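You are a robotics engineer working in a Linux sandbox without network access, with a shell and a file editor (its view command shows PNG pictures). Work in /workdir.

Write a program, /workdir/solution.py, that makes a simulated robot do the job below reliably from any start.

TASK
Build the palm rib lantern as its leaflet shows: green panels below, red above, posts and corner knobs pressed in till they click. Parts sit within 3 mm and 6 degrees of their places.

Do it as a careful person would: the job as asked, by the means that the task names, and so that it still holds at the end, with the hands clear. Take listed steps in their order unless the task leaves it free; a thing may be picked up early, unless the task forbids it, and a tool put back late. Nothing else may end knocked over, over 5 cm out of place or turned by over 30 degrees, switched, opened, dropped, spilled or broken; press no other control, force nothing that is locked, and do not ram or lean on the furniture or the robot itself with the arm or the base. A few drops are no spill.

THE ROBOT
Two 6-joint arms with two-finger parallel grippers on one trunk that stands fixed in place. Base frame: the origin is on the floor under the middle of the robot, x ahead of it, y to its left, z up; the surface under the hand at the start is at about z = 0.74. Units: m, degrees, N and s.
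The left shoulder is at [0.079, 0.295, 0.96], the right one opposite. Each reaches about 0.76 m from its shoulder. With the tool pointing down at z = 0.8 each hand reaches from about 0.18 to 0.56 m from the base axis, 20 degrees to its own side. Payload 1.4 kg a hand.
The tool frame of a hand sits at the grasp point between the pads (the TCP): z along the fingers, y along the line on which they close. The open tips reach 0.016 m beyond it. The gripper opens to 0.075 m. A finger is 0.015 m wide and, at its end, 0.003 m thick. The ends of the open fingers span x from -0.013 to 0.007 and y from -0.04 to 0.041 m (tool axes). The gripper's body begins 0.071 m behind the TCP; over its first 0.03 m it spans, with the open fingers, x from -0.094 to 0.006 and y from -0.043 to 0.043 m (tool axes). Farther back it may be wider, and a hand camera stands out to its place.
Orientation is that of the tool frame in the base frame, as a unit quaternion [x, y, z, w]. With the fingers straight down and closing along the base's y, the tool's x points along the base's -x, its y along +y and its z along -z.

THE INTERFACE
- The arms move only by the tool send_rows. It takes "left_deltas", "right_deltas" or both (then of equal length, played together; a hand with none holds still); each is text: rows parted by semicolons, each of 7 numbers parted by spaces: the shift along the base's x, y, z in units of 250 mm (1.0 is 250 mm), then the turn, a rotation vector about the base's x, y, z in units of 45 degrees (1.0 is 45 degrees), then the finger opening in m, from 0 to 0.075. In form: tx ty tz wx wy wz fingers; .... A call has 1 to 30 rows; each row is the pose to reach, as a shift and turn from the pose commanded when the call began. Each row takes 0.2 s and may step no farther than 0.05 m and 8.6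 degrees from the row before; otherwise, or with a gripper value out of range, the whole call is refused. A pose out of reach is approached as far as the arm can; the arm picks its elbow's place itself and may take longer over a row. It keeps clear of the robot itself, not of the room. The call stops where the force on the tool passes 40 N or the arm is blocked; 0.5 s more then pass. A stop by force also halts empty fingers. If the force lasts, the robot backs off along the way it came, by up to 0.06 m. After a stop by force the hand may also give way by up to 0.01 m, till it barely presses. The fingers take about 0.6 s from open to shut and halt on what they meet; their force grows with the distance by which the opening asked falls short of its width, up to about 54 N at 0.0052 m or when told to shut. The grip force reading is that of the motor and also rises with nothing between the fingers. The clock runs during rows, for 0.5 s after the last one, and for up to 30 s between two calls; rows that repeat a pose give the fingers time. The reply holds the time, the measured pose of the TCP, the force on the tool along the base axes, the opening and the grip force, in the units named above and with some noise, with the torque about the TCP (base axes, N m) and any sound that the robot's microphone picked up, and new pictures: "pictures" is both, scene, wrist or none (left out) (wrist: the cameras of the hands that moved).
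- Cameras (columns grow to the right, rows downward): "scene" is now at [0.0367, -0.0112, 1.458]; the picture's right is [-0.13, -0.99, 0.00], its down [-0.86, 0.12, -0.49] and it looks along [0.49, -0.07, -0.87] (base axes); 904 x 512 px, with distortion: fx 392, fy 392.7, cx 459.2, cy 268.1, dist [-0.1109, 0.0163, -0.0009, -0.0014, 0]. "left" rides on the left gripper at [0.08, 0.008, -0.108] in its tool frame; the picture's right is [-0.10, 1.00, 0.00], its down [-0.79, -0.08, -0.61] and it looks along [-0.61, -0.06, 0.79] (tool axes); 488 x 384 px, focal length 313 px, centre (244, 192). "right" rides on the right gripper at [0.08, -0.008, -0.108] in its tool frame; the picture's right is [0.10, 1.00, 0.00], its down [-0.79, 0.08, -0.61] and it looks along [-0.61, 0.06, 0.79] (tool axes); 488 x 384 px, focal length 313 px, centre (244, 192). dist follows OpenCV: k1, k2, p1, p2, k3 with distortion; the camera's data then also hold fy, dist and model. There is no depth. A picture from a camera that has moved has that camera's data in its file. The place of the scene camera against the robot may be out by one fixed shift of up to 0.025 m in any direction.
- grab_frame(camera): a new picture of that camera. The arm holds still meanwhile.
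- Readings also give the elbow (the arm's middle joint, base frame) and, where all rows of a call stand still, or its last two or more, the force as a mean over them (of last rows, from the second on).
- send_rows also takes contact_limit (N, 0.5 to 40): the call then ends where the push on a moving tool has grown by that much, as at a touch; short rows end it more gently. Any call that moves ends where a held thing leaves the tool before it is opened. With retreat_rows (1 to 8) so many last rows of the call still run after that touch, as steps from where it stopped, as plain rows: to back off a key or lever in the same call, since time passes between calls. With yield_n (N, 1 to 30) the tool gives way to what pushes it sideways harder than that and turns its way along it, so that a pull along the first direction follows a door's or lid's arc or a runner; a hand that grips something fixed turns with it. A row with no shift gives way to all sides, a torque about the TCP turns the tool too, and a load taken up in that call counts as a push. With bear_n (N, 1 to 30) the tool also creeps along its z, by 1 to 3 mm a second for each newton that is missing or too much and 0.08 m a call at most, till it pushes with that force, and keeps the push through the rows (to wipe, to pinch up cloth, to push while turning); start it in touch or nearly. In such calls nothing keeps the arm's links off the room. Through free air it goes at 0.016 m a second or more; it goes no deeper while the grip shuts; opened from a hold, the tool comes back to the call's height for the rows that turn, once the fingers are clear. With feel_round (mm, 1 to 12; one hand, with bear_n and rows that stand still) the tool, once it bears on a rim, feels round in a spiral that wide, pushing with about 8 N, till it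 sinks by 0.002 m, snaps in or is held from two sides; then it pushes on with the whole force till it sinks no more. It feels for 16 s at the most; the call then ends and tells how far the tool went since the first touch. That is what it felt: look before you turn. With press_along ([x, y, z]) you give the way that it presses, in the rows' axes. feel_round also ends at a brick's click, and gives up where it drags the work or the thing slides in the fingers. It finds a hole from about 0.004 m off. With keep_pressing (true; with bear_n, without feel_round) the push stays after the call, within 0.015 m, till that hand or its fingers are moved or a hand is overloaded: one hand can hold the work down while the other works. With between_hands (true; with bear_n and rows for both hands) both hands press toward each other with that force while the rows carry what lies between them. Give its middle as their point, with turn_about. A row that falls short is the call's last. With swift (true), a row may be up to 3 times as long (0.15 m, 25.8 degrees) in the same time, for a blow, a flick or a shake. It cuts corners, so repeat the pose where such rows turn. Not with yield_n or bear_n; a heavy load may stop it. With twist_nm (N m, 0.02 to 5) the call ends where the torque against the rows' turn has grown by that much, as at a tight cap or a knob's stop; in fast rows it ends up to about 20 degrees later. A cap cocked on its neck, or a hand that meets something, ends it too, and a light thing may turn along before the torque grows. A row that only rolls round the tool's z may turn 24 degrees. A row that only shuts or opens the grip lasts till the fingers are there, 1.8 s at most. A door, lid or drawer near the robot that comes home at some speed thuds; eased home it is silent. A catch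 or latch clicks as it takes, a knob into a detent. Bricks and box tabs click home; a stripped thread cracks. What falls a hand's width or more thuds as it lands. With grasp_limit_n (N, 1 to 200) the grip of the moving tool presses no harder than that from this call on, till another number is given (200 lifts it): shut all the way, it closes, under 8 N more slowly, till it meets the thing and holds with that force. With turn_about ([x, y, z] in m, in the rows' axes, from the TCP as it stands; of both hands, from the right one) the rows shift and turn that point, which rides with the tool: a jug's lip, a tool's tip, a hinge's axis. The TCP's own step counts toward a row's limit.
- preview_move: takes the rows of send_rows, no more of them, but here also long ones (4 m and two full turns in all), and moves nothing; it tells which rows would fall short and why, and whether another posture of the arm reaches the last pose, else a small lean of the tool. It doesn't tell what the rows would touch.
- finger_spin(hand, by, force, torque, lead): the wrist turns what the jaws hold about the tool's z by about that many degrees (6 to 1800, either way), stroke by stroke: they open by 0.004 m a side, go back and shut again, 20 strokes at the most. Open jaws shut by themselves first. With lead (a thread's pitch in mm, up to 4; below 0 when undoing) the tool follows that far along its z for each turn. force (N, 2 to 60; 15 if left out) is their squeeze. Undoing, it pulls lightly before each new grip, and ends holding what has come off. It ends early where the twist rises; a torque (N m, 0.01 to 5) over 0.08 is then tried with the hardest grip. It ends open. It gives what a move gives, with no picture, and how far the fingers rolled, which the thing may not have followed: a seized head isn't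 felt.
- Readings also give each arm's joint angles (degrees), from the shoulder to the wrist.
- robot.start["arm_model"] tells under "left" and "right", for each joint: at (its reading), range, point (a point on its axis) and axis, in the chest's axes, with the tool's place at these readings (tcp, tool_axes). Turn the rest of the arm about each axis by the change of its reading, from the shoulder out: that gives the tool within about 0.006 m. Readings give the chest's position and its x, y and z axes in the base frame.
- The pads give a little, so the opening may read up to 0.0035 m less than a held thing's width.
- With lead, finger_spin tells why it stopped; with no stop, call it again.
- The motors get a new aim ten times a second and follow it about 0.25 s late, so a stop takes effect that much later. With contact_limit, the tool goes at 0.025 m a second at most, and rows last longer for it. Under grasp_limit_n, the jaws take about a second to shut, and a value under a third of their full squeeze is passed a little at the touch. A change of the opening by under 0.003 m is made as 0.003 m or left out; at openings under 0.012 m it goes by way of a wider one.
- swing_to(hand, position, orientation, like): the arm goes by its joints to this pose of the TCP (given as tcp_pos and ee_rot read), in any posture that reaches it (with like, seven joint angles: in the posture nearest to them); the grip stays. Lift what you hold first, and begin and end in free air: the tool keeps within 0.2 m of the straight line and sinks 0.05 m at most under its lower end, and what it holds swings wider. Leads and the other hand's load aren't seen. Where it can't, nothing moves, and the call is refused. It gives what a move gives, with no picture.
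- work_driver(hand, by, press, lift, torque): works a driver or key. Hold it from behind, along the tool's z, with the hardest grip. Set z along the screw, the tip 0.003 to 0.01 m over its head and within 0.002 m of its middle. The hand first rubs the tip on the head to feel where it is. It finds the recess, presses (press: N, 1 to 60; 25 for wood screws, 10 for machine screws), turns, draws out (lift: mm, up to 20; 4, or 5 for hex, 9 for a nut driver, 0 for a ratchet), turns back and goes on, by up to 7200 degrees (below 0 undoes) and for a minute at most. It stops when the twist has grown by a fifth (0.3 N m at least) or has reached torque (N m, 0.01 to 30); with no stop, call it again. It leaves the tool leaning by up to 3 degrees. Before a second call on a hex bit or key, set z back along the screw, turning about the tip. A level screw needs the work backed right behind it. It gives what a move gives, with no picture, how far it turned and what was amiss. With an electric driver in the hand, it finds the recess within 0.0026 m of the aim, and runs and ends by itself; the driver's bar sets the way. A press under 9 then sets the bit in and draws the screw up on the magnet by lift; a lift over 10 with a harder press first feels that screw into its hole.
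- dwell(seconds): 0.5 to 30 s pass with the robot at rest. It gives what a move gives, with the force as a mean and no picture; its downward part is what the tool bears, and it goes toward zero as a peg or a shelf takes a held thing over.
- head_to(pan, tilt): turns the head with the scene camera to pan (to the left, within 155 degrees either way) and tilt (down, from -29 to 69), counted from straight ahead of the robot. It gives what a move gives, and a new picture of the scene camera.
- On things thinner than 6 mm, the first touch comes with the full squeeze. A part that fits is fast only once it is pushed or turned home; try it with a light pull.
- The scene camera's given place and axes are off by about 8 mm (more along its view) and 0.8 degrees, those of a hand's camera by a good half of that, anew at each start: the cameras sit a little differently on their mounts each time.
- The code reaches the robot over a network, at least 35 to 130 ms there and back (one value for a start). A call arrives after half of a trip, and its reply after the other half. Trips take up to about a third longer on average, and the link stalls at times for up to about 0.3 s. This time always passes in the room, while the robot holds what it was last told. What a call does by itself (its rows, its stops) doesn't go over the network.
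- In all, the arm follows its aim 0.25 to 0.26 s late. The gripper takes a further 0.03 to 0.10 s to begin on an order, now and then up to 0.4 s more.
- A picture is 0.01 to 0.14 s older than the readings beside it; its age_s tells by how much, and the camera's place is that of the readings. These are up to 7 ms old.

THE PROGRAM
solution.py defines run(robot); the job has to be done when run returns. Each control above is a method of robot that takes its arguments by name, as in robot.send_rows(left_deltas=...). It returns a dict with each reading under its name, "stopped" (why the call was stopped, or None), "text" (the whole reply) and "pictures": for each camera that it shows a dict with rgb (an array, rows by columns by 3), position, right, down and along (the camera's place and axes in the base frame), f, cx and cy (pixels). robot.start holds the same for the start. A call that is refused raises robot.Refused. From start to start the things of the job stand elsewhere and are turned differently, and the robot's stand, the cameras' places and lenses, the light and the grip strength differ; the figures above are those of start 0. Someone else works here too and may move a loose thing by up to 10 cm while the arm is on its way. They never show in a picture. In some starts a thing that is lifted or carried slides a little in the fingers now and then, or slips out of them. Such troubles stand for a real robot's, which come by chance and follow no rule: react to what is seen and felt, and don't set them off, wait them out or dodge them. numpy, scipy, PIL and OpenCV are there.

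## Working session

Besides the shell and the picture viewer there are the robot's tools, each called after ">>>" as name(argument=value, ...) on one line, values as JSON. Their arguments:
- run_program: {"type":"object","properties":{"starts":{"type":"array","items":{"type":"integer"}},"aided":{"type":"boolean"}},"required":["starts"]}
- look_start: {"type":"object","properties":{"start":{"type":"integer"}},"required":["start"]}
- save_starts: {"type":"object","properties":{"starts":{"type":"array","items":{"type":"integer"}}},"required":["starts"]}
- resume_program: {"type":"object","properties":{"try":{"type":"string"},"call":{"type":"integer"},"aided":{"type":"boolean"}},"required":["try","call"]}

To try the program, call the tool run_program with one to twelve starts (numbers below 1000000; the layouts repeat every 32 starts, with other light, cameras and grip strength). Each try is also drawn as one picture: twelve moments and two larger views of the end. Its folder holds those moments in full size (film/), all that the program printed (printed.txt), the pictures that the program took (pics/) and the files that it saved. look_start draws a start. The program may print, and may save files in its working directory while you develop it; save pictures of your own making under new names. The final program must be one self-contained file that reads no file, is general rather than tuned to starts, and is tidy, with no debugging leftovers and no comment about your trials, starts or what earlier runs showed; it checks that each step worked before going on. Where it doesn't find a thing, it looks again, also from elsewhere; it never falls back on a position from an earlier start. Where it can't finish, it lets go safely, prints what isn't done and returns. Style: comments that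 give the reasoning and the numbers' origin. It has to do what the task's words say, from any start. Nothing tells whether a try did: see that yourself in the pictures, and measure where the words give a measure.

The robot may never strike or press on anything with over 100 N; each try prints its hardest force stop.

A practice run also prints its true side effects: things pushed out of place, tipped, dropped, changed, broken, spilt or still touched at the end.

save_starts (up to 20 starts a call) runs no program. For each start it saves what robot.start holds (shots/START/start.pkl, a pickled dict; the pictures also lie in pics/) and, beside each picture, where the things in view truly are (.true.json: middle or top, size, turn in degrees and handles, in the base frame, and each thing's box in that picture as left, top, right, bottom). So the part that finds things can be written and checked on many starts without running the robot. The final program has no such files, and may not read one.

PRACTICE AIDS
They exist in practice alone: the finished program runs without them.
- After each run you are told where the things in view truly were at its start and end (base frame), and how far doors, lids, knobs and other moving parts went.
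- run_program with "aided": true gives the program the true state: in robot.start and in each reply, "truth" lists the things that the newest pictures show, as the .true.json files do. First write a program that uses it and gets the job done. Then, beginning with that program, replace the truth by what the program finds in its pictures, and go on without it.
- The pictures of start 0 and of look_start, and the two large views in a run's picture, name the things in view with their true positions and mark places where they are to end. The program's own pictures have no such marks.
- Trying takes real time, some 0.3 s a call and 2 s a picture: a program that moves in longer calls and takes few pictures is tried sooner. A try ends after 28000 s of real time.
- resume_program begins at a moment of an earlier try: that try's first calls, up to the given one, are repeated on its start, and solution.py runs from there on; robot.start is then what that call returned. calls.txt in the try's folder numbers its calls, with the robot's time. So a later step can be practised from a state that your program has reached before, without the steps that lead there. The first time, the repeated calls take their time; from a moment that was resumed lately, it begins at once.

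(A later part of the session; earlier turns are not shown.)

```bash
cd /workdir; cat src/p3*.py src/p4*.py | head -c 29500
```

```text
# -------------------------------------------------------------------------------------- vision

def step_up(value, low, high):
    return np.clip((value - low) / (high - low), 0, 1)


def colour_shares(rgb):
    """How well each pixel fits each colour class, from 0 to 1.

    In the plane of log(R/G) and log(G/B) a material keeps its direction from light to shade: red
    weave lies at 15 degrees, brown wood at 40, pale wood at 68, green weave at 112, the table at 220.
    """
    smooth = cv2.GaussianBlur(rgb, (0, 0), 0.6)
    logs = np.log(smooth + 6)
    a, b = logs[..., 0] - logs[..., 1], logs[..., 1] - logs[..., 2]
    hue, strength = np.degrees(np.arctan2(b, a) + np.pi / 3) % 360 - 60, np.hypot(a, b)
    brightness = smooth.mean(2)

    def hues(low, high, least):
        return step_up(hue, low - 4, low + 4) * step_up(hue, high + 4, high - 4) * step_up(strength, least / 2, least * 1.5)

    blue = hues(185, 260, 0.12)
    table = np.median(brightness[blue > 0.9]) if (blue > 0.9).mean() > 0.01 else 130.0
    grey = step_up(strength, 0.3, 0.15)
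    return np.stack([blue, hues(-10, 52, 0.12), hues(52, 90, 0.22), hues(90, 150, 0.25), hues(-10, 28, 0.3),
                     grey * (1 - blue) * step_up(brightness, 0.5 * table, 0.8 * table),
                     step_up(strength, 0.4, 0.25) * step_up(brightness, 0.85 * table, 0.65 * table)]).astype(np.float32)


class Picture:
    def __init__(self, data):
        self.rgb = data["rgb"].astype(np.float32)
        self.shares = colour_shares(self.rgb)
        self.light = np.log(cv2.GaussianBlur(self.rgb.mean(2), (0, 0), 0.6) + 20)[None]
        self.size = np.array(self.rgb.shape[1::-1])
        self.focal = np.array([data["f"], data.get("fy", data["f"])])
        self.centre = np.array([data["cx"], data["cy"]]) - 0.5  # the cameras count from a pixel's corner
        self.distortion = data.get("dist", np.zeros(5))
        self.given = shift(*data["position"])
        self.given[:3, :3] = Rotation.from_matrix(np.c_[data["right"], data["down"], data["along"]]).as_matrix()
        self.blinds = np.zeros((0, 4))  # balls over the arms that stand in the picture

    def project(self, points):
        """Pixels of points in the camera's frame; points behind or far beside it land outside."""
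        depth = np.maximum(points[..., 2], 1e-6)
        x, y = np.clip(points[..., 0] / depth, -1.8, 1.8), np.clip(points[..., 1] / depth, -1.8, 1.8)
        k1, k2, p1, p2, k3 = self.distortion
        if k1:
            r = x * x + y * y
            radial = 1 + r * (k1 + r * (k2 + r * k3))
            x, y = x * radial + 2 * p1 * x * y + p2 * (r + 2 * x * x), y * radial + 2 * p2 * x * y + p1 * (r + 2 * y * y)
        return np.stack([x, y], -1) * self.focal + self.centre

    def shows(self, pixels, border=5):
        return ((pixels > border) & (pixels < self.size - 1 - border)).all(-1)

    def shares_at(self, points, *colours, layers=None):
        """The shares of the given colour classes at the points; 0 outside the picture."""
        pixels = self.project(points)
        u, v = np.moveaxis(np.clip(np.rint(pixels), 0, self.size - 1).astype(int), -1, 0)
        shown = self.shows(pixels, 0)
        return [(self.shares if layers is None else layers)[colour, v, u] * shown for colour in colours]

    def covered(self, things, camera):
        """Mask of the pixels that these things account for, with a rim of one pixel."""
        mask = np.zeros(self.rgb.shape[:2], np.uint8)
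        for thing in things:
            for solid in thing.kind.solids:
                corners = carry(inverse(camera) @ thing.pose, solid.corners)
                if corners[:, 2].min() > 0.01:
                    cv2.fillConvexPoly(mask, cv2.convexHull(np.rint(self.project(corners)).astype(np.int32)), 1)
        return cv2.dilate(mask, np.ones((3, 3), np.uint8))

    def border(self, own, behind, inner, outer):
        """How much the pairs of points look like a thing of one class ending before another.

        Deep shade and a grazing view take the colour out of wood, so the end of the background
        counts as much as the end of the thing's colour; both together count most.
        """
        own_in, behind_in = self.shares_at(inner, own, behind)
        own_out, behind_out = self.shares_at(outer, own, behind)
        ends, begins = own_in * (1 - own_out), behind_out * (1 - behind_in)
        return 0.65 * (ends + begins) - 0.3 * ends * begins

    def contrast(self, inner, outer):
        """How much the pairs of points differ in brightness, from 0 to 1."""
        one, other = (self.shares_at(points, 0, layers=self.light)[0] for points in (inner, outer))
        return step_up(np.abs(one - other), 0.05, 0.5) * (one * other > 0)

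    def colour(self, points):
        """Interpolated RGB at points of shape (rows, columns, 3)."""
        return cv2.remap(self.rgb, self.project(points).astype(np.float32), None, cv2.INTER_LINEAR,
                         borderMode=cv2.BORDER_REPLICATE)


def first_hits(things, eye, targets):
    """Casts rays from the eye through the targets.

    Returns how far each gets, as a share of the way to its target, and the colour and the index
    of the thing that it meets (-1 for none).
    """
    way, colour, met = np.full(len(targets), np.inf), np.full(len(targets), -1), np.full(len(targets), -1)
    for index, thing in enumerate(things):
        to_local = inverse(thing.pose)
        origin = carry(to_local, eye[None])[0]
        rays = carry(to_local, targets) - origin
        heading = unit(rays)
        if not (length(np.cross(heading, origin)) < thing.kind.radius).any():
            continue
        for solid in thing.kind.solids:
            near = np.flatnonzero(length(np.cross(heading, solid.centre - origin)) < solid.radius)
            rate = rays[near] @ solid.planes[:, :3].T + 1e-12
            crossing = -(solid.planes[:, :3] @ origin + solid.planes[:, 3]) / rate
            enters, leaves = np.where(rate < 0, crossing, 0).max(1), np.where(rate > 0, crossing, np.inf).min(1)
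            hit = (enters < leaves) & (enters < way[near])
            way[near[hit]], colour[near[hit]], met[near[hit]] = enters[hit], solid.colour, index
    return way, colour, met


def behind_balls(balls, eye, targets):
    """Whether the way from the eye to each target passes through one of the balls."""
    rays, centres = targets - eye, balls[:, :3] - eye
    nearest = np.clip(rays @ centres.T / (rays ** 2).sum(1)[:, None], 0, 1)
    return (length(nearest[..., None] * rays[:, None] - centres) < balls[:, 3]).any(1)


def edge_frames(kind, eyes, focal):
    """For eye(s) in the kind's frame: which edge samples are outline, which are creases facing the
    eye, and the step in space that moves each of them outward by one pixel."""
    view = kind.points - eyes[..., None, :]
    one, other = (view * kind.one_face).sum(-1) < 0, (view * kind.other_face).sum(-1) < 0
    out = unit(np.cross(kind.steps, view))
    out *= np.where((out * (kind.one_face + kind.other_face)).sum(-1) < 0, -1, 1)[..., None]
    return one != other, one & other & kind.creases, out * length(view)[..., None] / focal


class Outline:
    """The edge samples of a thing that a camera should see, in the thing's own frame.

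    Samples are 'bold' where the colour class changes across the edge: those cannot be taken for a
    shadow's edge, so they alone decide whether the thing is there.
    """

    def __init__(self, thing, others, picture, camera):
        kind, pose = thing.kind, thing.pose
        seen = inverse(camera) @ pose
        eye = inverse(seen)[:3, 3]
        outline, crease, out = edge_frames(kind, eye, picture.focal[0])
        keep = np.flatnonzero((outline | crease) & picture.shows(picture.project(carry(seen, kind.points))))
        points, out = kind.points[keep], out[keep]
        lifted = points + 0.3 * MM * unit(kind.one_face + kind.other_face)[keep]
        probes = carry(pose, np.vstack([lifted, points - 1.5 * out, points + 2.5 * out]))
        things = [thing] + [other for other in others if other is not thing]
        way, colour, met = (a.reshape(3, -1) for a in first_hits(things, camera[:3, 3], probes))
        clear = (way[0] > 0.995) & ((way[1:] > 0.99) | (met[1:] == 0)).all(0)
        clear &= ~behind_balls(picture.blinds, camera[:3, 3], probes[:len(keep)])
        bold = outline[keep] & (colour[1] == kind.colours[keep]) & (colour[2] != colour[1])
        steps = kind.steps[keep]
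        pixels = length(np.cross(steps, unit(points - eye))) / length(out)
        self.points, self.out, self.bold = points[clear], out[clear], bold[clear]
        self.along = unit(steps[clear]) * length(self.out)[:, None]
        self.colours, self.pixels = kind.colours[keep][clear], pixels[clear]
        self.behind = np.where(colour[2] < 0, BLUE, colour[2])[clear]

    def telling(self):
        return self.pixels[self.bold].sum() + 0.2 * self.pixels.sum() > 25

    def search(self, picture, seen, covariance, rng):
        """The twist within the covariance that best lays the edges on changes of colour or brightness.

        Random guesses are drawn ever closer round the best ones, with ever finer probes.
        """
        bold, faint = (rng.permutation(np.flatnonzero(self.bold == flag))[:count] for flag, count in ((True, 100), (False, 50)))
        weight = min(0.6 * self.pixels[~self.bold].sum() / self.pixels[self.bold].sum(), 0.5) / max(len(faint), 1)
        values, vectors = np.linalg.eigh(covariance)
        root = vectors * np.sqrt(np.maximum(values, 0))
        mean, scatter = np.zeros(6), 1.4 * np.eye(6)
        for _ in range(6):
            draws = np.vstack([mean, mean + rng.standard_normal((1200, 6)) @ scatter.T])
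            poses = seen @ nudge(draws @ root.T)
            probe = np.clip(self.doubt(root @ scatter @ scatter.T @ root.T) / 4, 1.8, 8)
            across_bold, across_faint = ([carry(poses, self.points[chosen] + side * probe * self.out[chosen])
                                          for side in (-1, 1)] for chosen in (bold, faint))
            score = picture.border(self.colours[bold], self.behind[bold], *across_bold).mean(1)
            score += weight * picture.contrast(*across_faint).sum(1)
            best = draws[np.argsort((draws ** 2).sum(1) / 2 - 60 * score)[:30]]
            mean = best[0]
            scatter = np.linalg.cholesky(0.8 * np.cov(best.T) + 0.1 * scatter @ scatter.T)
        return root @ mean

    def slopes(self):
        """Pixels by which each sample moves outward, per unit of the thing's twist."""
        gradient = self.out / (self.out ** 2).sum(1)[:, None]
        return np.c_[gradient, np.cross(self.points, gradient)]

    def doubt(self, covariance):
        """How many pixels the less certain edges may be off."""
        slopes = self.slopes()
        return np.sqrt(np.percentile(((slopes @ covariance) * slopes).sum(1), 80))

    def match(self, picture, seen, reach):
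        """Each sample's offset to the likeliest edge within reach (pixels), and whether it has one."""
        steps = np.arange(-reach - 0.5, reach + 0.6, 0.5)
        lines = self.points[:, None] + self.out[:, None] * steps[:, None]

        def moved(by):
            return carry(seen, lines + by[:, None])

        middle = sum(picture.colour(moved(self.along * k + self.out * 0.5))
                     - picture.colour(moved(self.along * k - self.out * 0.5)) for k in (-1.2, 0, 1.2)) / 3
        slope = length(middle)
        contrast = slope / (picture.colour(moved(0 * self.out)).mean(2) + 40)
        border = picture.border(self.colours[:, None], self.behind[:, None], moved(-1.8 * self.out), moved(2.2 * self.out))
        score = np.minimum(contrast, 0.4) * np.where(self.bold[:, None], np.maximum(border, 0.05), 0.3)
        before, peak, after = slope[:, :-2], slope[:, 1:-1], slope[:, 2:]
        score = score[:, 1:-1] * ((peak >= before) & (peak > after))
        rows, best = np.arange(len(lines)), (score * np.exp(-(steps[1:-1] / reach) ** 2)).argmax(1)
        between = 0.25 * (before - after) / np.minimum(before - 2 * peak + after, -1e-6)
        return steps[best + 1] + between[rows, best], score[rows, best] > 0.025

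    def fit(self, picture, seen, covariance, twist):
        """Refines the twist.  Returns it, the normal equations of the edges, and the share that fits."""
        slopes = self.slopes()
        # Neighbouring samples err alike, so every 12 pixels of edge count as one look good to 0.4 pixels.
        worth = np.minimum(self.pixels / 12, 1) / 0.4 ** 2 * np.where(self.bold, 1, 0.5)
        for reach, tolerance in ((4, 2.0), (3, 1.2), (2, 0.8), (2, 0.8)):
            offsets, found = self.match(picture, seen @ nudge(twist), reach)
            wanted = offsets + slopes @ twist
            for _ in range(3):
                weights = found * worth / (1 + ((wanted - slopes @ twist) / tolerance) ** 2) ** 2
                information, pull = slopes.T * weights @ slopes, slopes.T * weights @ wanted
                twist = covariance @ np.linalg.solve(np.eye(6) + information @ covariance, pull)
        fits = found & (np.abs(wanted - slopes @ twist) < 1.2)
        return twist, information, pull, np.average(fits, weights=self.pixels * np.where(self.bold, 1, 0.1))


def propose(kind, rests, picture, camera, known, area):
    """Likely poses of a kind of thing on the table, best first, each with a score from 0 to 1.

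    rests are the ways in which it may lie at the origin, area the ranges of x and y.  A pose scores
    where its outline parts the thing's colour from the table's, or from a thing that is known.
    """
    (_, width, size), to_camera = np.sort(np.ptp(kind.cloud, axis=0)), inverse(camera)
    tile = max(0.048, size / 2)
    covered = picture.covered(known, camera)
    layers = np.stack([picture.shares[kind.colour] * (1 - covered), np.maximum(picture.shares[BLUE], 0.5 * covered), covered])
    within = np.array(box(*[np.arange(-tile / 2, tile / 2, max(0.004, size / 35))] * 2, [0]))
    found = []
    for centre in np.array(box(*[np.arange(low + tile / 2, high + tile / 2, tile) for low, high in area], [TABLE])):
        # Most tiles can be passed over, as they show too little of the colour for the thing's size.
        around = within[:, None] * max(1.5, 1.2 * size / tile) + centre + np.outer([0, 0.5, 1], Z) * min(size, 0.03)
        if picture.shares_at(carry(to_camera, around), 0, layers=layers)[0].mean() < min(0.2, 8 * size * width):
            continue
        for rest in rests:
            pose = shift(*centre) @ rest
            outline = Outline(SimpleNamespace(kind=kind, pose=pose), [], picture, camera)
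            chosen = np.flatnonzero(outline.bold & (outline.colours == kind.colour) & (outline.behind == BLUE))
            chosen = chosen[::1 + len(chosen) // 50]
            if len(chosen) < 6:
                continue
            probe = outline.out[chosen] * (3 if size > 0.07 else 1.5)
            inner, outer = (carry(to_camera, carry(pose, outline.points[chosen] + k * probe) + within[:, None])
                            for k in (-1, 1.3))
            own, hidden = picture.shares_at(inner, 0, 2, layers=layers)
            table, = picture.shares_at(outer, 1, layers=layers)
            weights = outline.pixels[chosen] + 1e-6
            # What known things hide counts neither way, up to a half of the outline.
            scores = (own * table) @ weights / np.maximum((1 - hidden) @ weights, weights.sum() / 2)
            found.append((scores.max(), shift(*within[scores.argmax()]) @ pose))
    best = []
    for score, pose in sorted(found, key=lambda pair: -pair[0]):
        if all(length(pose[:2, 3] - other[:2, 3]) > 0.02 for _, other in best):
            best.append((score, pose))
    return best


# ---------------------------------------------------------------------------- the world's model

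class Estimate:
    """Something with unknowns in the filter; slots says where they lie in its state."""

    def __init__(self, world, deviations):
        self.world = world
        self.slots = slice(len(world.covariance), len(world.covariance) + len(deviations))
        world.covariance = np.pad(world.covariance, (0, len(deviations)))
        world.estimates.append(self)
        self.loosen(deviations)

    def loosen(self, deviations):
        self.world.covariance[self.slots, self.slots] += np.diag(np.square(deviations))

    def forget(self, deviations):
        self.world.covariance[self.slots] = self.world.covariance[:, self.slots] = 0
        self.loosen(deviations)


class Thing(Estimate):
    """A rigid thing that rides on its parent: a rack, the base, a hand, a finger's arm or nothing."""

    def __init__(self, world, kind, local, deviations, parent=None):
        super().__init__(world, deviations)
        self.kind, self.local, self.parent = kind, local, parent
        world.things.append(self)

    @property
    def pose(self):
        return self.local if self.parent is None else self.parent.pose @ self.local

    def jacobian(self):
        """(6, states): the twist of the pose, about the base origin, per error of the state."""
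        out = np.zeros((6, len(self.world.covariance))) if self.parent is None else self.parent.jacobian()
        out[:, self.slots] += adjoint(self.pose)
        return out

    def correct(self, change):
        self.local = self.local @ nudge(change)

    def hand_over(self, parent):
        """Gives the thing another parent, and keeps what is known of where it is."""
        pose, before = self.pose, self.jacobian()
        change = np.eye(len(self.world.covariance))
        change[self.slots] = adjoint(inverse(pose)) @ (before if parent is None else before - parent.jacobian())
        self.world.covariance = change @ self.world.covariance @ change.T
        self.parent, self.local = parent, pose if parent is None else inverse(parent.pose) @ pose

    def loosen_about(self, frame, deviations):
        """Allows for a further twist, with these deviations in the axes of the given pose."""
        root = adjoint(inverse(self.pose) @ frame) * deviations
        self.world.covariance[self.slots, self.slots] += root @ root.T

    def let_slide(self, metres, degrees):
        """Allows for a further slide and turn on the table."""
        self.loosen_about(shift(*self.pose[:3, 3]), on_table(metres, degrees))

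    def put(self, parent, local, deviations):
        self.parent, self.local = parent, local
        self.forget(deviations)


class Camera(Estimate):
    """A camera whose given pose is off by an unknown twist; it rides on an arm or on the head."""

    def __init__(self, world, deviations, arm=None):
        super().__init__(world, deviations)
        self.arm, self.error, self.given = arm, np.eye(4), np.eye(4)

    @property
    def pose(self):
        pose = self.given @ self.error
        return pose if self.arm is None else self.arm.pose @ pose

    def jacobian(self):
        out = np.zeros((6, len(self.world.covariance))) if self.arm is None else self.arm.jacobian()
        out[:, self.slots] += adjoint(self.pose)
        return out

    def correct(self, change):
        self.error = self.error @ nudge(change)


class Linkage(Estimate):
    """Where an arm's tool truly is.

    Each true joint angle is its reading plus an offset, a sag that grows with the load, backlash
    on the side that it came from, and a small drift that fades as the arm moves on.  The arm's
    stand also leans and sits a little off.  The priors are the spread seen in calibrations.
    """

    SAG, BACKLASH = np.array([0, 0.05, 0.05, 0.5, 0.6, 0]), np.array([0.12, 0.02, 0, 0.01, 0.01, 0.02])
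    DRIFT = np.array([0.04, 0.04, 0.04, 0.06, 0.06, 0.06])
    DEVIATIONS = np.r_[[1.8, 1, 1, 2.5, 2.5, 2.5], [0, 0.08, 0.08, 0.3, 0.5, 0], [0.05] + [0.03] * 5, DRIFT,
                       spread(4 * MM, [0.7, 0.7, 0])]

    def __init__(self, world, side):
        super().__init__(world, self.DEVIATIONS)
        self.side, self.sign = side, SIDES[side]
        self.errors = np.r_[np.zeros(6), self.SAG, self.BACKLASH, np.zeros(6)]
        self.shoulder = self.leaning = shift(*SHOULDER * [1, self.sign, 1])
        self.read, self.slack = None, np.zeros(6)
        self.camera = Camera(world, spread([3.2 * MM, 3.2 * MM, 6.5 * MM], 0.27), self)
        self.fingers = [Thing(world, kind, np.eye(4), np.zeros(6), self) for kind in FINGERS.values()]

    def error_terms(self, joints, slack):
        return np.hstack([np.eye(6), np.diag(gravity_torques(self.sign, joints)), np.diag(slack), np.eye(6)])

    def reading_for(self, joints):
        return joints - self.error_terms(joints, np.zeros(6)) @ self.errors

    def pose_at(self, joints):
        return self.stand @ tool_pose(self.sign, joints)

    def joints_at(self, pose):
        return joints_for(self.sign, inverse(self.stand) @ pose)

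    def as_read(self, joints):
        """Like reading_for(), but rough and for many postures at once."""
        return joints - self.joints + self.read

    def room(self, joints):
        """Degrees left to the nearest end of a joint's range, which holds for its reading."""
        return joint_room(self.as_read(joints))

    def correct(self, change):
        self.errors = self.errors + change[:24]
        self.leaning = self.leaning @ nudge(change[24:])
        self.stand = self.leaning @ inverse(self.shoulder)
        self.joints = self.read + self.error_terms(self.read, self.slack) @ self.errors
        self.pose = self.pose_at(self.joints)

    def jacobian(self):
        out = np.zeros((6, len(self.world.covariance)))
        by_joint = adjoint(self.stand) @ joint_twists(self.sign, self.joints)
        out[:, self.slots] = np.c_[by_joint @ np.radians(self.error_terms(self.read, self.slack)), adjoint(self.leaning)]
        return out

    def take_readings(self, reply):
        self.opening = reply[self.side + "_opening"]
        for side, finger in zip(FINGERS, self.fingers):
            finger.local = shift(y=side * self.opening / 2)
        axes = Rotation.from_quat(reply[self.side + "_ee_rot"]).as_matrix()
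        self.take_pose(reply[self.side + "_tcp_pos"], axes, np.delete(reply[self.side + "_joint angles"], 2))

    def take_pose(self, position, axes, coarse_joints):
        """The joints are worked out from the tool's pose, which is given with more digits."""
        self.read_pose = shift(*position)
        self.read_pose[:3, :3] = axes
        read = joints_for(self.sign, self.read_pose)
        if not joint_room(read) > -5:
            read = coarse_joints
        if self.read is not None:
            moved = read - self.read
            self.slack = np.clip(self.slack - moved / self.BACKLASH[0], -1, 1)
            self.fade(np.exp(-np.maximum(np.abs(moved) - 0.12, 0).sum() / 25))  # 0.12: the readings' rounding
        self.read = read
        self.correct(np.zeros(30))

    def fade(self, kept, deviations=DRIFT):
        """Keeps only this share of what was known of the drift."""
        drift, kept = slice(self.slots.start + 18, self.slots.start + 24), kept * np.ones(6)
        self.errors = self.errors * np.r_[np.ones(18), kept]
        self.world.covariance[drift] *= kept[:, None]
        self.world.covariance[:, drift] *= kept
        self.world.covariance[drift, drift] += np.diag((1 - kept ** 2) * deviations ** 2)


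class World:
    """One extended Kalman filter over the robot's errors and the poses of all things."""

    # What the shapes' models and the pictures' edges cannot be trusted below.
    FLOOR = np.diag(spread(0.15 * MM, 0.08) ** 2)

    def __init__(self):
        self.covariance, self.estimates, self.things = np.zeros((0, 0)), [], []
        self.rng = np.random.default_rng(0)

    def relative(self, thing, other):
        """Jacobian and covariance of a thing's twist, in its own axes, against something else."""
        jacobian = adjoint(inverse(thing.pose)) @ (thing.jacobian() - other.jacobian())
        return jacobian, jacobian @ self.covariance @ jacobian.T

    def steer(self, thing, other, twist, information, pull):
        """Moves all estimates to agree with a sighting of the thing, off by about this twist against
        the other.  Returns by how much the covariance may shrink for it."""
        measured = inverse(other.pose) @ thing.pose @ nudge(twist)
        total = np.zeros(len(self.covariance))
        for _ in range(3):  # the first errors are degrees, too large for one linear step
            jacobian, covariance = self.relative(thing, other)
            gain = self.covariance @ jacobian.T @ np.linalg.inv(np.eye(6) + information @ (covariance + self.FLOOR))
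            left = twist_of(inverse(thing.pose) @ other.pose @ measured)
            change = gain @ (pull + information @ (left + jacobian @ total - twist)) - total
            total += change
            for estimate in self.estimates:
                estimate.correct(change[estimate.slots])
        return gain @ information @ (jacobian @ self.covariance)

    def absorb(self, *sighting):
        shrunk = self.covariance - self.steer(*sighting)
        self.covariance = (shrunk + shrunk.T) / 2

    def snapshot(self):
        return self.covariance.copy(), [dict(vars(estimate)) for estimate in self.estimates]

    def restore(self, snapshot):
        self.covariance = snapshot[0].copy()
        for estimate, fields in zip(self.estimates, snapshot[1]):
            vars(estimate).update(fields)

    def observe(self, thing, picture, camera, enough=0.55, doubt=np.inf):
        """Fits a thing in a picture and learns from it if enough of its edges fit.

        Returns the share that fits, or None if too little of the thing should be in view, or if its
        edges are more pixels in doubt than given.
        """
        outline = Outline(thing, self.things, picture, camera.pose)
        covariance = self.relative(thing, camera)[1] + self.FLOOR
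        if not outline.telling() or outline.doubt(covariance) > doubt:
            return None
        seen, twist = inverse(camera.pose) @ thing.pose, np.zeros(6)
        if outline.doubt(covariance) > 1.5 and outline.bold.sum() >= 4:
            twist = outline.search(picture, seen, covariance, self.rng)
            # What hides what is worked out anew, with all else moved as that find suggests.
            before, firm = self.snapshot(), np.linalg.inv(self.FLOOR)
            self.steer(thing, camera, twist, firm, firm @ twist)
            outline = Outline(thing, self.things, picture, camera.pose)
            self.restore(before)
            if not outline.telling():
                return None
        twist, information, pull, share = outline.fit(picture, seen, covariance, twist)
        if twist @ np.linalg.solve(covariance, twist) > 60:  # far beyond what was thought possible
            share = 0.0
        if share >= enough:
            self.absorb(thing, camera, twist, information, pull)
        return share

    def evidence(self, thing, picture, camera):
        """How much more the picture's colours are as with the thing than as without it, from -1 to 1.

        None if it would make next to no difference.
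        """
        cloud, eye = thing.kind.cloud, camera.pose[:3, 3]
        points = carry(thing.pose, cloud + 0.2 * (cloud.mean(0) - cloud))
        way, own, _ = first_hits([thing], eye, points)
        other_way, other, _ = first_hits([known for known in self.things if known is not thing], eye, points)
        other, seen = np.where(other < 0, BLUE, other), carry(inverse(camera.pose), points)
        tells = (way < other_way) & (own != other) & picture.shows(picture.project(seen))
        tells &= ~behind_balls(picture.blinds, eye, points)
        if tells.mean() < 0.1:
            return None
        with_it, without = picture.shares_at(seen[tells], own[tells], other[tells])
        return (with_it - without).mean()

    def locate(self, thing, rests, picture, camera, area, enough=0.55, shunned=()):
        """Looks all over the area, but for the shunned places, for a thing on the table; True if it is there."""
        before = self.snapshot()
        known = [other for other in self.things if other is not thing]
        tried = []
        guesses = [(score, pose) for score, pose in propose(thing.kind, rests, picture, camera.pose, known, area)
                   if score > 0.25 and all(length(pose[:3, 3] - place) > 0.015 for place in shunned)]
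        for score, pose in guesses[:4]:
            # The guess says where it is for this camera; where it is on the table is left open.
            level = adjoint(inverse(pose) @ shift(*pose[:3, 3]))
            thing.put(None, pose, np.zeros(6))
            self.covariance[thing.slots, thing.slots] = level @ np.diag(on_table(0.1, 4 * (len(rests) > 1)) ** 2) @ level.T
            back = np.linalg.inv(level)
            self.absorb(thing, camera, np.zeros(6), back.T @ np.diag([1, 1, 0, 0, 0, 0]) @ back / (4 * MM) ** 2, np.zeros(6))
            share = self.observe(thing, picture, camera)
            if share is None:  # mostly hidden, so the colours alone must do
                share = 0.55 * (score > 0.6)
            if share >= enough:
                tried.append((share + score, self.snapshot()))
            self.restore(before)
        if tried:
            self.restore(max(tried, key=lambda pair: pair[0])[1])
        return bool(tried)


def on_table(metres, degrees):
    """Deviations of a thing that stands on the table, so can only sl
```

```bash
cd /workdir; tail -c 700 src/p4*.py; cat src/p5*.py src/p7*.py
```

```text
es, degrees):
    """Deviations of a thing that stands on the table, so can only slide and turn."""
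    return spread([metres, metres, 0.1 * MM], [0.05, 0.05, degrees])


def upright(kind):
    """The ways in which a kind can stand, in steps of 7.5 degrees."""
    return turn("z", np.arange(-180, 180, 7.5) / kind.turns)[::kind.turns] if kind.turns else np.eye(4)[None]


def fallen(kind):
    """The ways in which a part can come to rest after a fall; only the round ones may stay standing."""
    step = 7.5 if kind.turns else 20
    lying = turn("z", np.arange(0, 180 if kind in PANELS.values() else 360, step)) @ LYING[kind]
    return lying if kind.turns else np.vstack([upright(kind), lying])


# -------------------------------------------------------------------------------------- motion

def between(start, end, shares):
    """Poses on the straight way from one pose to another."""
    poses = shift(*(start[:3, 3] + np.outer(shares, end[:3, 3] - start[:3, 3])).T)
    whole = Rotation.from_matrix(end[:3, :3] @ start[:3, :3].T).as_rotvec()
    poses[:, :3, :3] = Rotation.from_rotvec(np.outer(shares, whole)).as_matrix() @ start[:3, :3]
    return poses


def ease(share):
    return 0.15 * share + 0.85 * share ** 2 * (3 - 2 * share)


def step_sizes(poses):
    """Metres and degrees from each pose to the next."""
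    steps = twist_of(inverse(poses[:-1]) @ poses[1:])
    return length(steps[:, :3]), np.degrees(length(steps[:, 3:]))


class Arm(Linkage):
    """Moves one arm by true poses: it plans round the things and undoes the readings' errors."""

    # Swung out to the side, clear of the scene camera's view and of the other arm.
    PARKED = np.array([-60.0, -10, 100, 80, 90, 0])
    # Shoulder, elbow and wrist with the hand drawn up high over all things.
    RAISED = np.array([-8.0, 75, 75])
    # Shoulder and elbow are shaken against each other, so that the tool itself hardly moves.
    SHAKE = np.array([1, 1, -1, 1, 1, 1])
    # N m per radian, from the torques read against the joints' lag while pressing.
    STIFFNESS = np.array([80, 80, 80, 10, 10, 10])

    def __init__(self, bench, side):
        super().__init__(bench, side)
        self.bench, self.other, self.held, self.held_width = bench, None, None, 0.0
        self.take_readings(bench.robot.start)
        self.camera.given = inverse(self.read_pose) @ Picture(bench.robot.start["pictures"][side]).given
        self.command, self.grip, self.astray = self.read_pose, self.opening, False
        self.lead = np.zeros(6)  # how far the joints' command has been found to need to run ahead
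        self.stops = []  # the tool's poses that it could not get to or past; later plans shun them

    # ---- room

    def gaps(self, joints, opening=None, skip=(), load=None, others=None, higher=0.0):
        """The least gap to anything, for each row of true joint angles and with the arm so much higher.

        load is a kind and its pose in the tool frame, to be carried along.  others are the postures
        of the other arm to allow for, if not the present one.
        """
        joints = np.atleast_2d(joints)
        opening = self.opening if opening is None else opening
        hand = bare = hand_balls(self.sign, opening)
        if load:
            hand = np.vstack([hand, np.c_[carry(load[1], load[0].cloud), np.zeros(len(load[0].cloud))]])
        links = link_balls(self.sign, joints)
        points = np.concatenate([carry(self.pose_at(joints), hand[:, :3]), carry(self.stand, links[:, :10, :3])], 1)
        flat = np.asfortranarray(points.reshape(-1, 3) + higher * Z)
        deck = DECK.gaps(self.stand, flat)
        gaps = np.minimum(flat[:, 2] - TABLE, deck)
        for thing in self.world.things:
            if len(thing.kind.blocks) and thing not in skip and thing is not self.held:
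                gaps = np.minimum(gaps, thing.kind.gaps(thing.pose, flat))
        gaps = (gaps.reshape(len(joints), -1) - np.r_[hand[:, 3], links[0, :10, 3]]).min(1)
        close = deck.reshape(len(joints), -1)[:, :len(bare)].min(1) < FAR
        if close.any():
            gaps[close] = np.minimum(gaps[close], self.leeway(self.as_read(joints[close]), opening, higher))
        return np.minimum(gaps, self.apart(joints, others))

    def leeway(self, commands, opening, higher=0.0):
        """How much nearer to itself the robot would let the hand come, for each row of commanded joints."""
        hand = hand_balls(self.sign, opening)
        points = carry(tool_pose(self.sign, commands), hand[:, :3]) + higher * Z
        gaps = KEEP_OUT.gaps(np.eye(4), points.reshape(-1, 3)).reshape(len(commands), -1) - hand[:, 3]
        return gaps.min(1) - KEEP_OUT_GAP

    def apart(self, joints, others=None):
        """The gap to the other arm alone."""
        links = link_balls(self.sign, joints)
        others = link_balls(self.other.sign, self.other.joints if others is None else others).reshape(-1, 4)
        gaps = length(links[:, :, None, :3] - others[:, :3]) - links[:, :, None, 3] - others[:, 3]
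        return np.minimum(gaps.min((1, 2)) - 0.005, FAR)

    def blinds(self):
        """Balls over all of the arm but the fingers, whose shape is known better."""
        hand = hand_balls(self.sign, 0.0)
        hand = np.vstack([hand[hand[:, 3] > 0], np.array(box([-80, -45, -10], [-35, 0, 35], [-88], [25])) * MM])
        links = link_balls(self.sign, self.joints)[:10]
        return np.vstack([np.c_[carry(self.pose, hand[:, :3]), hand[:, 3]], links])

    def load(self):
        return self.held and (self.held.kind, self.held.local)

    def route(self, goal, margin):
        """Corners of a way in joint space to the goal that keeps the margin, except near its ends."""
        start = self.joints
        ends = self.gaps([start, goal], load=self.load())
        places = self.pose_at(np.array([start, goal]))[:, :3, 3]

        def clear(a, b):
            path = a + np.outer(np.linspace(0, 1, 2 + int(np.abs(b - a).max() / 1.5)), b - a)
            away = length(self.pose_at(path)[:, None, :3, 3] - places)
            needed = np.minimum((ends - 1.5 * MM + 0.15 * away).min(1), margin)
            return all((self.gaps(path[k::5], load=self.load()) >= needed[k::5]).all() for k in (2, 0, 3, 1, 4) if k < len(path))

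        def onward(tree):
            """Steps to try from a tree of ways: up from its root at first, then at random from any end."""
            root = tree[0][0]
            for k in (1, 2, 3, 4):
                yield tree[0], self.joints_at(shift(z=0.04 * k) @ self.pose_at(root))
                yield tree[0], np.r_[root[0], root[1:4] + k / 4 * (self.RAISED - root[1:4]), root[4:]]
            for _ in range(120):
                way = tree[rng.integers(len(tree))]
                step = rng.normal(0, [20, 12, 15, 20, 15, 25]) + np.r_[0, (self.RAISED - way[-1][1:4]) / 2, 0, 0]
                yield way, way[-1] + rng.uniform(0.15, 1) * step

        def straightened(corners):
            for k in range(len(corners) - 1, 1, -1):
                if clear(corners[0], corners[k]):
                    return [corners[k]] + straightened(corners[k:])
            return corners[1:2] and corners[1:2] + straightened(corners[1:])

        if clear(start, goal):
            return [goal]
        outs, ins, rng = [[start]], [[goal]], self.world.rng
        for steps in zip(onward(outs), onward(ins)):
            for (way, end), tree, others in zip(steps, (outs, ins), (ins, outs)):
                if self.room(end) > 1 and clear(way[-1], end):
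                    tree.append(way + [end])
                    for other in sorted(others, key=lambda other: length(other[-1] - end))[:3]:
                        if clear(end, other[-1]):
                            out, into = (tree[-1], other) if tree is outs else (other, tree[-1])
                            return straightened(out + into[::-1])
        if margin > 0.015:
            return self.route(goal, margin / 2)
        self.stops.append(self.pose_at(goal))
        raise Trouble(f"no clear way for the {self.side} arm")

    # ---- moves

    def send(self, poses, grip=None, pressing=False, **options):
        """Plays commanded poses as rows, and returns whether all were played.

        Only a hand that is pressing may be stopped on the way.
        """
        self.grip = float(np.clip(self.grip if grip is None else grip, 0, 0.075))
        for first in range(0, len(poses), 30):
            part = np.array([self.command, *poses[first:first + 30]])
            turns = Rotation.from_matrix(part[1:, :3, :3] @ self.command[:3, :3].T).as_rotvec(degrees=True)
            rows = np.c_[(part[1:, :3, 3] - self.command[:3, 3]) / 0.25, turns / 45, np.full(len(turns), self.grip)]
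            text = "; ".join(" ".join(f"{value:.6f}" for value in row) for row in rows)
            reply = self.bench.call("send_rows", **{self.side + "_deltas": text}, **options)
            stopped = reply["stopped"] or next((reply[key] for key in reply if "out of reach" in key), None)
            self.command = self.left_at(part, stopped) if stopped else part[-1]
            if stopped:
                self.astray, self.lead = True, np.zeros(6)
                self.other.astray |= bool(reply["stopped"])
                break
        self.check_hold()
        self.other.check_hold()
        if stopped:
            self.stops.append(self.pose)
            if not pressing:
                raise Trouble(f"the {self.side} arm did not get all the way ({stopped})")
        return not stopped

    def left_at(self, poses, message):
        """About where the command is after a call that ended early: a row that falls short leaves it
        as far on as it could get, and a stop leaves it at the reading."""
        short = re.search(r"row (\d+).*short by ([\d.]+) m", str(message))
        if not short:
            return self.read_pose
        row = poses[int(short[1]) - 1:][:2]
        return between(*row, [max(1 - float(short[2]) / max(step_sizes(row)[0][0], MM), 0)])[0]

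    def check_hold(self):
        # The pads give, so the opening reads up to 3.5 mm under the width.
        if self.held and not -4 * MM < self.opening - self.held_width < 2 * MM:
            part, self.held = self.held, None
            part.hand_over(None)
            self.bench.lose(part, dropped=True)
            raise Trouble(f"the fingers stand {self.opening / MM:.0f} mm apart, so do not hold the {part.kind.name}")

    def regain(self):
        """Ties the command to a known pose again, which only swing_to takes.  Needs free air."""
        if self.astray:
            self.bench.call("swing_to", hand=self.side, position=self.command[:3, 3].tolist(),
                            orientation=Rotation.from_matrix(self.command[:3, :3]).as_quat().tolist())
            self.astray = False

    def command_for(self, joints):
        if self.room(joints) < -5:
            raise Trouble(f"out of the {self.side} arm's reach")
        return tool_pose(self.sign, self.reading_for(joints) + self.lead)

    def travel(self, goal, margin=0.03, grip=None):
        """Goes to these true joint angles through free air."""
        self.regain()
        self.lead = np.zeros(6)
        start, poses = joints_for(self.sign, self.command), []
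        for corner in self.route(goal, margin):
            corner = self.reading_for(corner)
            for count in itertools.count(2):
                # Easing in and out, and a pause at each corner, keep the lagging arm on its way.
                share = np.linspace(0, 1, count)
                leg = tool_pose(self.sign, start + np.outer(ease(share), corner - start))
                metres, degrees = step_sizes(leg)
                if metres.max() < 0.046 and degrees.max() < 8.2 and metres[-1] < 0.012:
                    break
            start, poses = corner, poses + list(leg[1:]) + [leg[-1]]
        # For half a second after a brisk stop the hand can be degrees from its reading.
        self.send(poses + poses[-1:] * 2, grip)

    def glide(self, pose, step=0.01, **options):
        """Goes straight to a true pose, by so many metres a row."""
        end = self.command_for(self.joints_at(pose))
        metres, degrees = step_sizes(np.array([self.command, end]))
        count = int(max(metres[0] / step, degrees[0] / 4)) + 1
        self.send(between(self.command, end, ease(np.r_[1:count + 1, count, count] / count)), **options)

    def set_grip(self, opening, **options):
        self.send([self.command] * 2, grip=opening, **options)

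    def miss(self, pose, points):
        """How far points of the tool are from where they would be at this pose; height counts less."""
        return length((carry(self.pose, points) - carry(pose, points)) * [1, 1, 0.4]).max()

    def strain(self, force, read):
        """How far the joints' commands must run ahead of their readings for the tool to push so hard.

        The wrist is so soft that a command straight down would bend it and shove the work aside.
        """
        wrench = np.r_[force, np.cross(tool_pose(self.sign, read)[:3, 3], force)]
        return np.degrees(joint_twists(self.sign, read).T @ wrench / self.STIFFNESS)

    def pulse(self, force):
        """Pushes with a force that swells and ebbs in one call, as a strained arm at rest counts as
        blocked.  False if the robot cuts it short."""
        swell = np.r_[1:11, 10:-1:-1, 0] / 10
        joints = joints_for(self.sign, self.command) + np.outer(swell, self.strain(force, self.read))
        return self.send(tool_pose(self.sign, joints), pressing=True)

    def shiver(self, poses, amplitudes, push=0.0):
        """Goes along true poses with the joints' commands shaken to and fro by so many degrees, and
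        bearing down with so many newtons.

        Friction holds each joint up to 0.6 degrees short of its command.  A shake of that size frees
        them all and hardly shows at the tool.
        """
        joints = self.joints_at(poses)
        if self.room(joints).min() < -5:
            raise Trouble(f"out of the {self.side} arm's reach")
        shake = np.outer(amplitudes * np.resize([1, 1, -1, -1], len(poses)), self.SHAKE)
        joints = joints + self.reading_for(joints[-1]) - joints[-1] + self.lead + self.strain(-push * Z, self.read)
        self.send(tool_pose(self.sign, np.vstack([joints + shake, joints[-1]])))
        # The shake leaves the backlash somewhere in the middle.
        self.slack = np.zeros(6)
        self.fade([0.7, 0.9, 0.9, 0.9, 0.9, 0.9], np.maximum(self.DRIFT, 0.7 * self.BACKLASH))
        self.correct(np.zeros(30))

    def settle(self, pose, points, within, tries=4):
        """Brings the tool to a true pose close by.  Every move ends with a chance error of about half
        a millimetre, so only a part of what a dying shake leaves is added to the next command."""
        for attempt in range(tries):
            if self.miss(pose, points) < within:
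                return
            if attempt:
                self.lead = np.clip(self.lead + 0.4 * (self.joints_at(pose) - self.joints), -0.5, 0.5)
            elif self.miss(pose, points) > 0.006:
                self.glide(pose)
            self.shiver(np.array([pose] * 28), np.linspace(0.7, 0.1, 28))

    def park(self):
        if np.abs(self.joints - self.PARKED).max() > 8:
            self.travel(self.PARKED)


# ------------------------------------------------------------------------------ choosing a grip

STANDOFF = 0.085  # from this far back the open hand's camera sees a part whole


def holds(points, pitches, best_pitch, width, play, cost=0.0, frame=np.eye(4)):
    """A family of grips: the tool's poses in the part's frame, their costs, widths and openings.

    points are where on the part the pads may close, across its y axis, with the fingers pitched as
    in pointing(); best_pitch is the pitch that suits the part's seat.  width lies between the pads,
    and play is how much wider they open.  Sizes are given in millimetres, in the frame that is given
    or else in the part's own.
    """
    rows = np.array([(*point, pitch, rank) for rank, point in enumerate(points) for pitch in pitches], float)
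    return (frame @ shift(*rows[:, :3].T * MM) @ pointing(0, rows[:, 3]) @ shift(*-GRIP_POINT),
            cost + np.minimum(((rows[:, 3] - best_pitch) / 15) ** 2, 12) + 0.2 * rows[:, 4],
            np.full(len(rows), width * MM), np.full(len(rows), (width + play) * MM))


def righting_holds(aside, height, width, play):
    """Grips on a part that lies.  To stand it up the hand swings by 90 degrees, all that the table
    leaves to it.  They lie a little aside of the part's axis, so that the fingertips clear the table."""
    return [holds([(-side * aside, 0, height)], pitches, 0, width, play, cost=-5)
            for side, pitches in ((1, (58, 64, 70, 80, 95, 115)), (-1, (-42, -46, -52, -60, -75, -90)))]


def flat_holds(kind, heading, places, pitches, width, clear):
    """Grips from above across a long part that lies, at places along it from its middle and with the
    fingertips' lowest corner so far clear of the table."""
    frame = inverse(LYING[kind]) @ turn("z", heading)
    depths = 8 * (np.cos(np.radians(pitches)) + np.abs(np.sin(np.radians(pitches))))
    return [holds([(x, 0, clear + depth) for x in places], [pitch], 10, width, 14, frame=frame)
            for pitch, depth in zip(pitches, depths)]


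class Handling:
    """How a kind of part is held and put in.

    The shutting pads may tip it on its edge by one of the leans, which adds to the hand's reach.
    It is first brought to hover over its seat's mouth, higher than it can have slid down between
    the pads, and may be let go as far over the seat as one of the drops.
    """

    def __init__(self, *families, squeeze=200, leans=(0,), hover=18, drops=(0,)):
        self.grips, self.costs, self.widths, self.openings = map(np.concatenate, zip(*families))
        self.squeeze, self.hover, self.drops = squeeze, hover * MM, np.array(drops) * MM
        self.leans = shift(z=15 * MM) @ turn("x", leans) @ shift(z=-15 * MM)
        self.lean_costs = np.abs(leans) / 5


# At 22 degrees the hand follows a lower panel farthest down between the posts.
PANEL_HOLDS = holds([(0, 0, 53)], range(-10, 61, 5), 22, 6, 22)
HANDLING = {
    # The base is too wide for the hand, which takes it between the recess and an outer face.
    BASE: Handling(holds([(0, 49.2, 27.5), (0, -49.2, 27.5)], range(0, 41, 5), 12, 51.6, 14)),
    # Where there is no room round the cup, its wall is pinched; the flat pads span 2 mm of its curve.
    CUP: Handling(holds([(0, 0, 20)], range(-45, 56, 5), 12, 44.6, 20),
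                  holds([(0, 19.8, 20), (0, -19.8, 20)], range(0, 41, 10), 20, 5, 14, cost=8),
                  squeeze=12, leans=(0, 10, -10), drops=(0, 3)),
    CANDLE: Handling(holds([(0, 0, 35)], range(-45, 56, 5), 12, 36, 20), *righting_holds(0, 33, 36, 20),
                     squeeze=25, leans=(0, 10, -10)),
    # At 10 degrees the fingertips are right under the wrist, which is best for pressing.
    POST: Handling(holds([(0, 0, 105), (0, 0, 92), (0, 0, 120)], range(0, 71, 5), 12, 18, 16),
                   *righting_holds(4, 105, 18, 16), hover=36),
    # The rack's slots let a panel lean by 9 degrees, and each degree adds 4 mm to the reach.
    PANELS[GREEN]: Handling(PANEL_HOLDS, leans=(0, 7, -7), drops=range(0, 50, 8)),
    PANELS[RED]: Handling(PANEL_HOLDS, leans=(0, 7, -7), drops=range(0, 20, 8)),
    FRAME: Handling(holds([(0, 57.35, 10.5), (0, -57.35, 10.5)], range(-10, 41, 5), 8, 35.3, 22)),
    # Grips off the middle are for a knob that stands close behind a rack, or at the end of the reach.
    # There the camera all but touches the table, and the centre of the knob's dome is kept 2.5 mm
    # inside the pads' ends, from which it would be squeezed out.
    KNOB: Handling(holds([(0, 0, 13), (0, 0, 16), (0, 0, 19)], range(-45, 51, 5), 12, 20.6, 18),
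                   holds([(4, 0, 17)], range(0, 41, 5), 12, 20.6, 18, cost=2),
                   holds([(-2.5, 0, 17), (-1, 0, 19), (0.5, 0, 21)], range(50, 57), 12, 20.6, 11, cost=1),
                   *righting_holds(3, 13, 20.6, 14),
                   leans=(0, 10, -10, 20, -20, 25, -25, 30, -30), drops=(0, 3, 6)),
    ROOF: Handling(holds([(0, 0, 42)], range(-45, 61, 5), 12, 21, 24)),
}
# A fallen post or panel is picked up near one end, which leaves room for the other hand to take it over.
PICKING_UP = {POST: Handling(*flat_holds(POST, 0, (-40, -55), range(-20, 51, 10), 18, 3),
                             *flat_holds(POST, 180, [52], range(-20, 11, 10), 18, 3))}
PICKING_UP.update({kind: Handling(*flat_holds(kind, 0, [42], range(-20, 31, 10), PANEL_HEIGHT, 2),
                                  *flat_holds(kind, 180, [42], range(-20, 31, 10), PANEL_HEIGHT, 2))
                   for kind in PANELS.values()})


def spins(kind):
    """The turns that leave a kind of part as it was."""
    return turn("z", np.arange(0, 360, 360 / (kind.turns or 24)))


def backed(tool, distances):
    return tool[..., None, :, :] @ shift(z=-np.asarray(distances))


def raised(tool, heights):
    return shift(z=heights) @ tool[..., None, :, :]


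def posture_costs(arm, paths):
    """For paths (..., n, 4, 4) of the tool: small where all joints stay far from their ends."""
    joints = arm.joints_at(paths)
    room = arm.room(joints).min(-1)
    twisted = np.nan_to_num((joints[..., 0, 4] - 90) ** 2 / 50 ** 2 + joints[..., 0, 5] ** 2 / 110 ** 2)
    costs = np.where(room > 1, (np.maximum(22 - room, 0) / 10) ** 2 + twisted, np.inf)
    for stop in arm.stops:
        # The squared difference of two sets of axes is about twice the squared angle between them.
        unlike = (((paths - stop)[..., :3, :] / [0.4, 0.4, 0.4, 0.03]) ** 2).sum((-1, -2)).min(-1)
        costs = costs + 5 * np.exp(-unlike / 2)
    return costs


def gap_cost(gap):
    """The hand arrives within about 2 mm, so less room than that is no room."""
    return np.inf if gap < 2.5 * MM else (max(0.012 - gap, 0) / 0.006) ** 2


def press_cost(arm, tool, opening):
    """A press takes a command up to 10 cm beyond the tool, which the robot must still think possible.

    Posts click at a command for 28 N at the most.
    """
    read = arm.as_read(arm.joints_at(tool))
    command = read + arm.strain(-28 * Z, read)
    return 6 * max(step_up(arm.leeway(command[None], opening)[0], 0, -0.03), step_up(joint_room(command), 0, -5))


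def cheapest(bounds, extra, limit=np.inf):
    """The least of bound + extra(index) over an array of bounds, with its index and extra's result."""
    best = (limit, None, None)
    for flat in np.argsort(bounds, axis=None):
        index = np.unravel_index(flat, bounds.shape)
        if bounds[index] >= best[0] - 0.15:
            break
        cost, result = extra(index, best[0] - bounds[index])
        if bounds[index] + cost < best[0]:
            best = (bounds[index] + cost, index, result)
    return best


def choose(arms, part, seats, limit=np.inf, turning=True, ways=HANDLING):
    """The best way to take a part and put it on one of the seats, or None if none is under the limit.

    A plan holds the part, the arm, the tool's pose in the part's frame before the pads shut (take)
    and after (grip), the seat as turned for this grip, and how high over it the part is let go (drop).
    Without turning, the part ends on the seat as it is given.  A part that is held keeps its grip.
    """
    handling, turns = ways[part.kind], spins(part.kind)
    top = seats[0].entry + handling.hover
    grips, costs, widths, held = handling.grips, handling.costs, handling.widths, isinstance(part.parent, Arm)
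    if held:
        arms, grips, costs, widths = [part.parent], inverse(part.local)[None], np.zeros(1), [part.parent.held_width]
    elif not turning:
        grips, costs, turns = np.vstack(turns[:, None] @ grips), np.tile(costs, len(turns)), turns[:1]
    tipped = np.vstack(turns @ handling.leans[:, None])
    takes = part.pose @ tipped @ grips[:, None]
    puts = (np.array([seat.pose for seat in seats])[:, None] @ turns)[None] @ grips[:, None, None]
    ways_in = backed(takes, np.linspace(0, STANDOFF, 5))
    ways_up = raised(takes, [0.015, 0.035])
    ways_down = raised(puts, np.linspace(0, top, 4))
    take_bounds = np.array([posture_costs(arm, np.concatenate([ways_in, ways_up], -3)) for arm in arms])
    take_bounds = np.zeros((1, 1, 1)) if held else take_bounds + np.repeat(handling.lean_costs, len(turns))
    put_bounds = np.array([posture_costs(arm, ways_down) for arm in arms])

    def both_ends(index, limit):
        arm, grip = arms[index[0]], index[1]
        width, opening = widths[grip % len(widths)], handling.openings[grip % len(widths)]

        def gap(poses, opening, skip=()):
            """Brushing what lies under the hand does no harm, so room below it counts fourfold."""
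            joints = arm.joints_at(poses)
            least = arm.gaps(joints, opening, skip, others=arm.PARKED).min() if arm.room(joints).min() > 0 else 0.0
            if not 0 < least < 0.012:
                return least
            return min(4 * least, arm.gaps(joints, opening, skip, others=arm.PARKED, higher=9 * MM).min())

        def take_cost(k, _):
            if held:
                return 0.0, None
            cost = gap_cost(gap(ways_in[grip][k], opening, [part]))
            return cost + gap_cost(gap(ways_up[grip][k], width, [part])) / 4 if cost < np.inf else cost, None

        def put_cost(k, _):
            best = (np.inf, 0.0)
            for drop in handling.drops:
                if drop / 0.02 < best[0]:
                    tool = shift(z=drop) @ puts[grip][k]
                    path = np.vstack([raised(tool, np.linspace(0, top - drop, 6)), backed(tool, [0.02, 0.04])])
                    best = min(best, (drop / 0.02 + gap_cost(gap(path, width + 8 * MM, [part])), drop))
            pressed = seats[k[0]].clicks and best[0] < np.inf
            return best[0] + (press_cost(arm, puts[grip][k], width) if pressed else 0), best[1]

        def sifted(bounds, poses, opening):
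            """Rules out, all at once, the poses at which the hand would be inside something."""
            bounds, left = bounds.copy(), bounds < limit + bounds.min()
            if left.any():
                bounds[left] += np.where(arm.gaps(arm.joints_at(poses[left]), opening, [part], others=arm.PARKED) > 0, 0, np.inf)
            return bounds

        bounds = take_bounds[index] if held else sifted(take_bounds[index], takes[grip], opening)
        take, spin, _ = cheapest(bounds, take_cost, limit + take_bounds[index].min())
        if spin is None:
            return np.inf, None
        bounds = sifted(put_bounds[index], shift(z=handling.drops[-1]) @ puts[grip], width + 8 * MM)
        put, where, drop = cheapest(bounds, put_cost, limit + put_bounds[index].min())
        if where is None:
            return np.inf, None
        goal, turned = seats[where[0]], turns[spin[0] % len(turns)]
        seat = Seat(goal.kind, goal.parent, goal.local @ turns[where[1]] @ inverse(turned), goal.entry, goal.clicks)
        plan = SimpleNamespace(part=part, arm=arm, take=tipped[spin] @ grips[grip], grip=turned @ grips[grip],
                               width=width, opening=opening, seat=seat, drop=drop)
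        return take + put - take_bounds[index].min() - put_bounds[index].min(), plan

    cost, _, plan = cheapest(costs + take_bounds.min(2) + put_bounds.min((2, 3)), both_ends, limit)
    if plan:
        plan.cost = cost
    return plan
```

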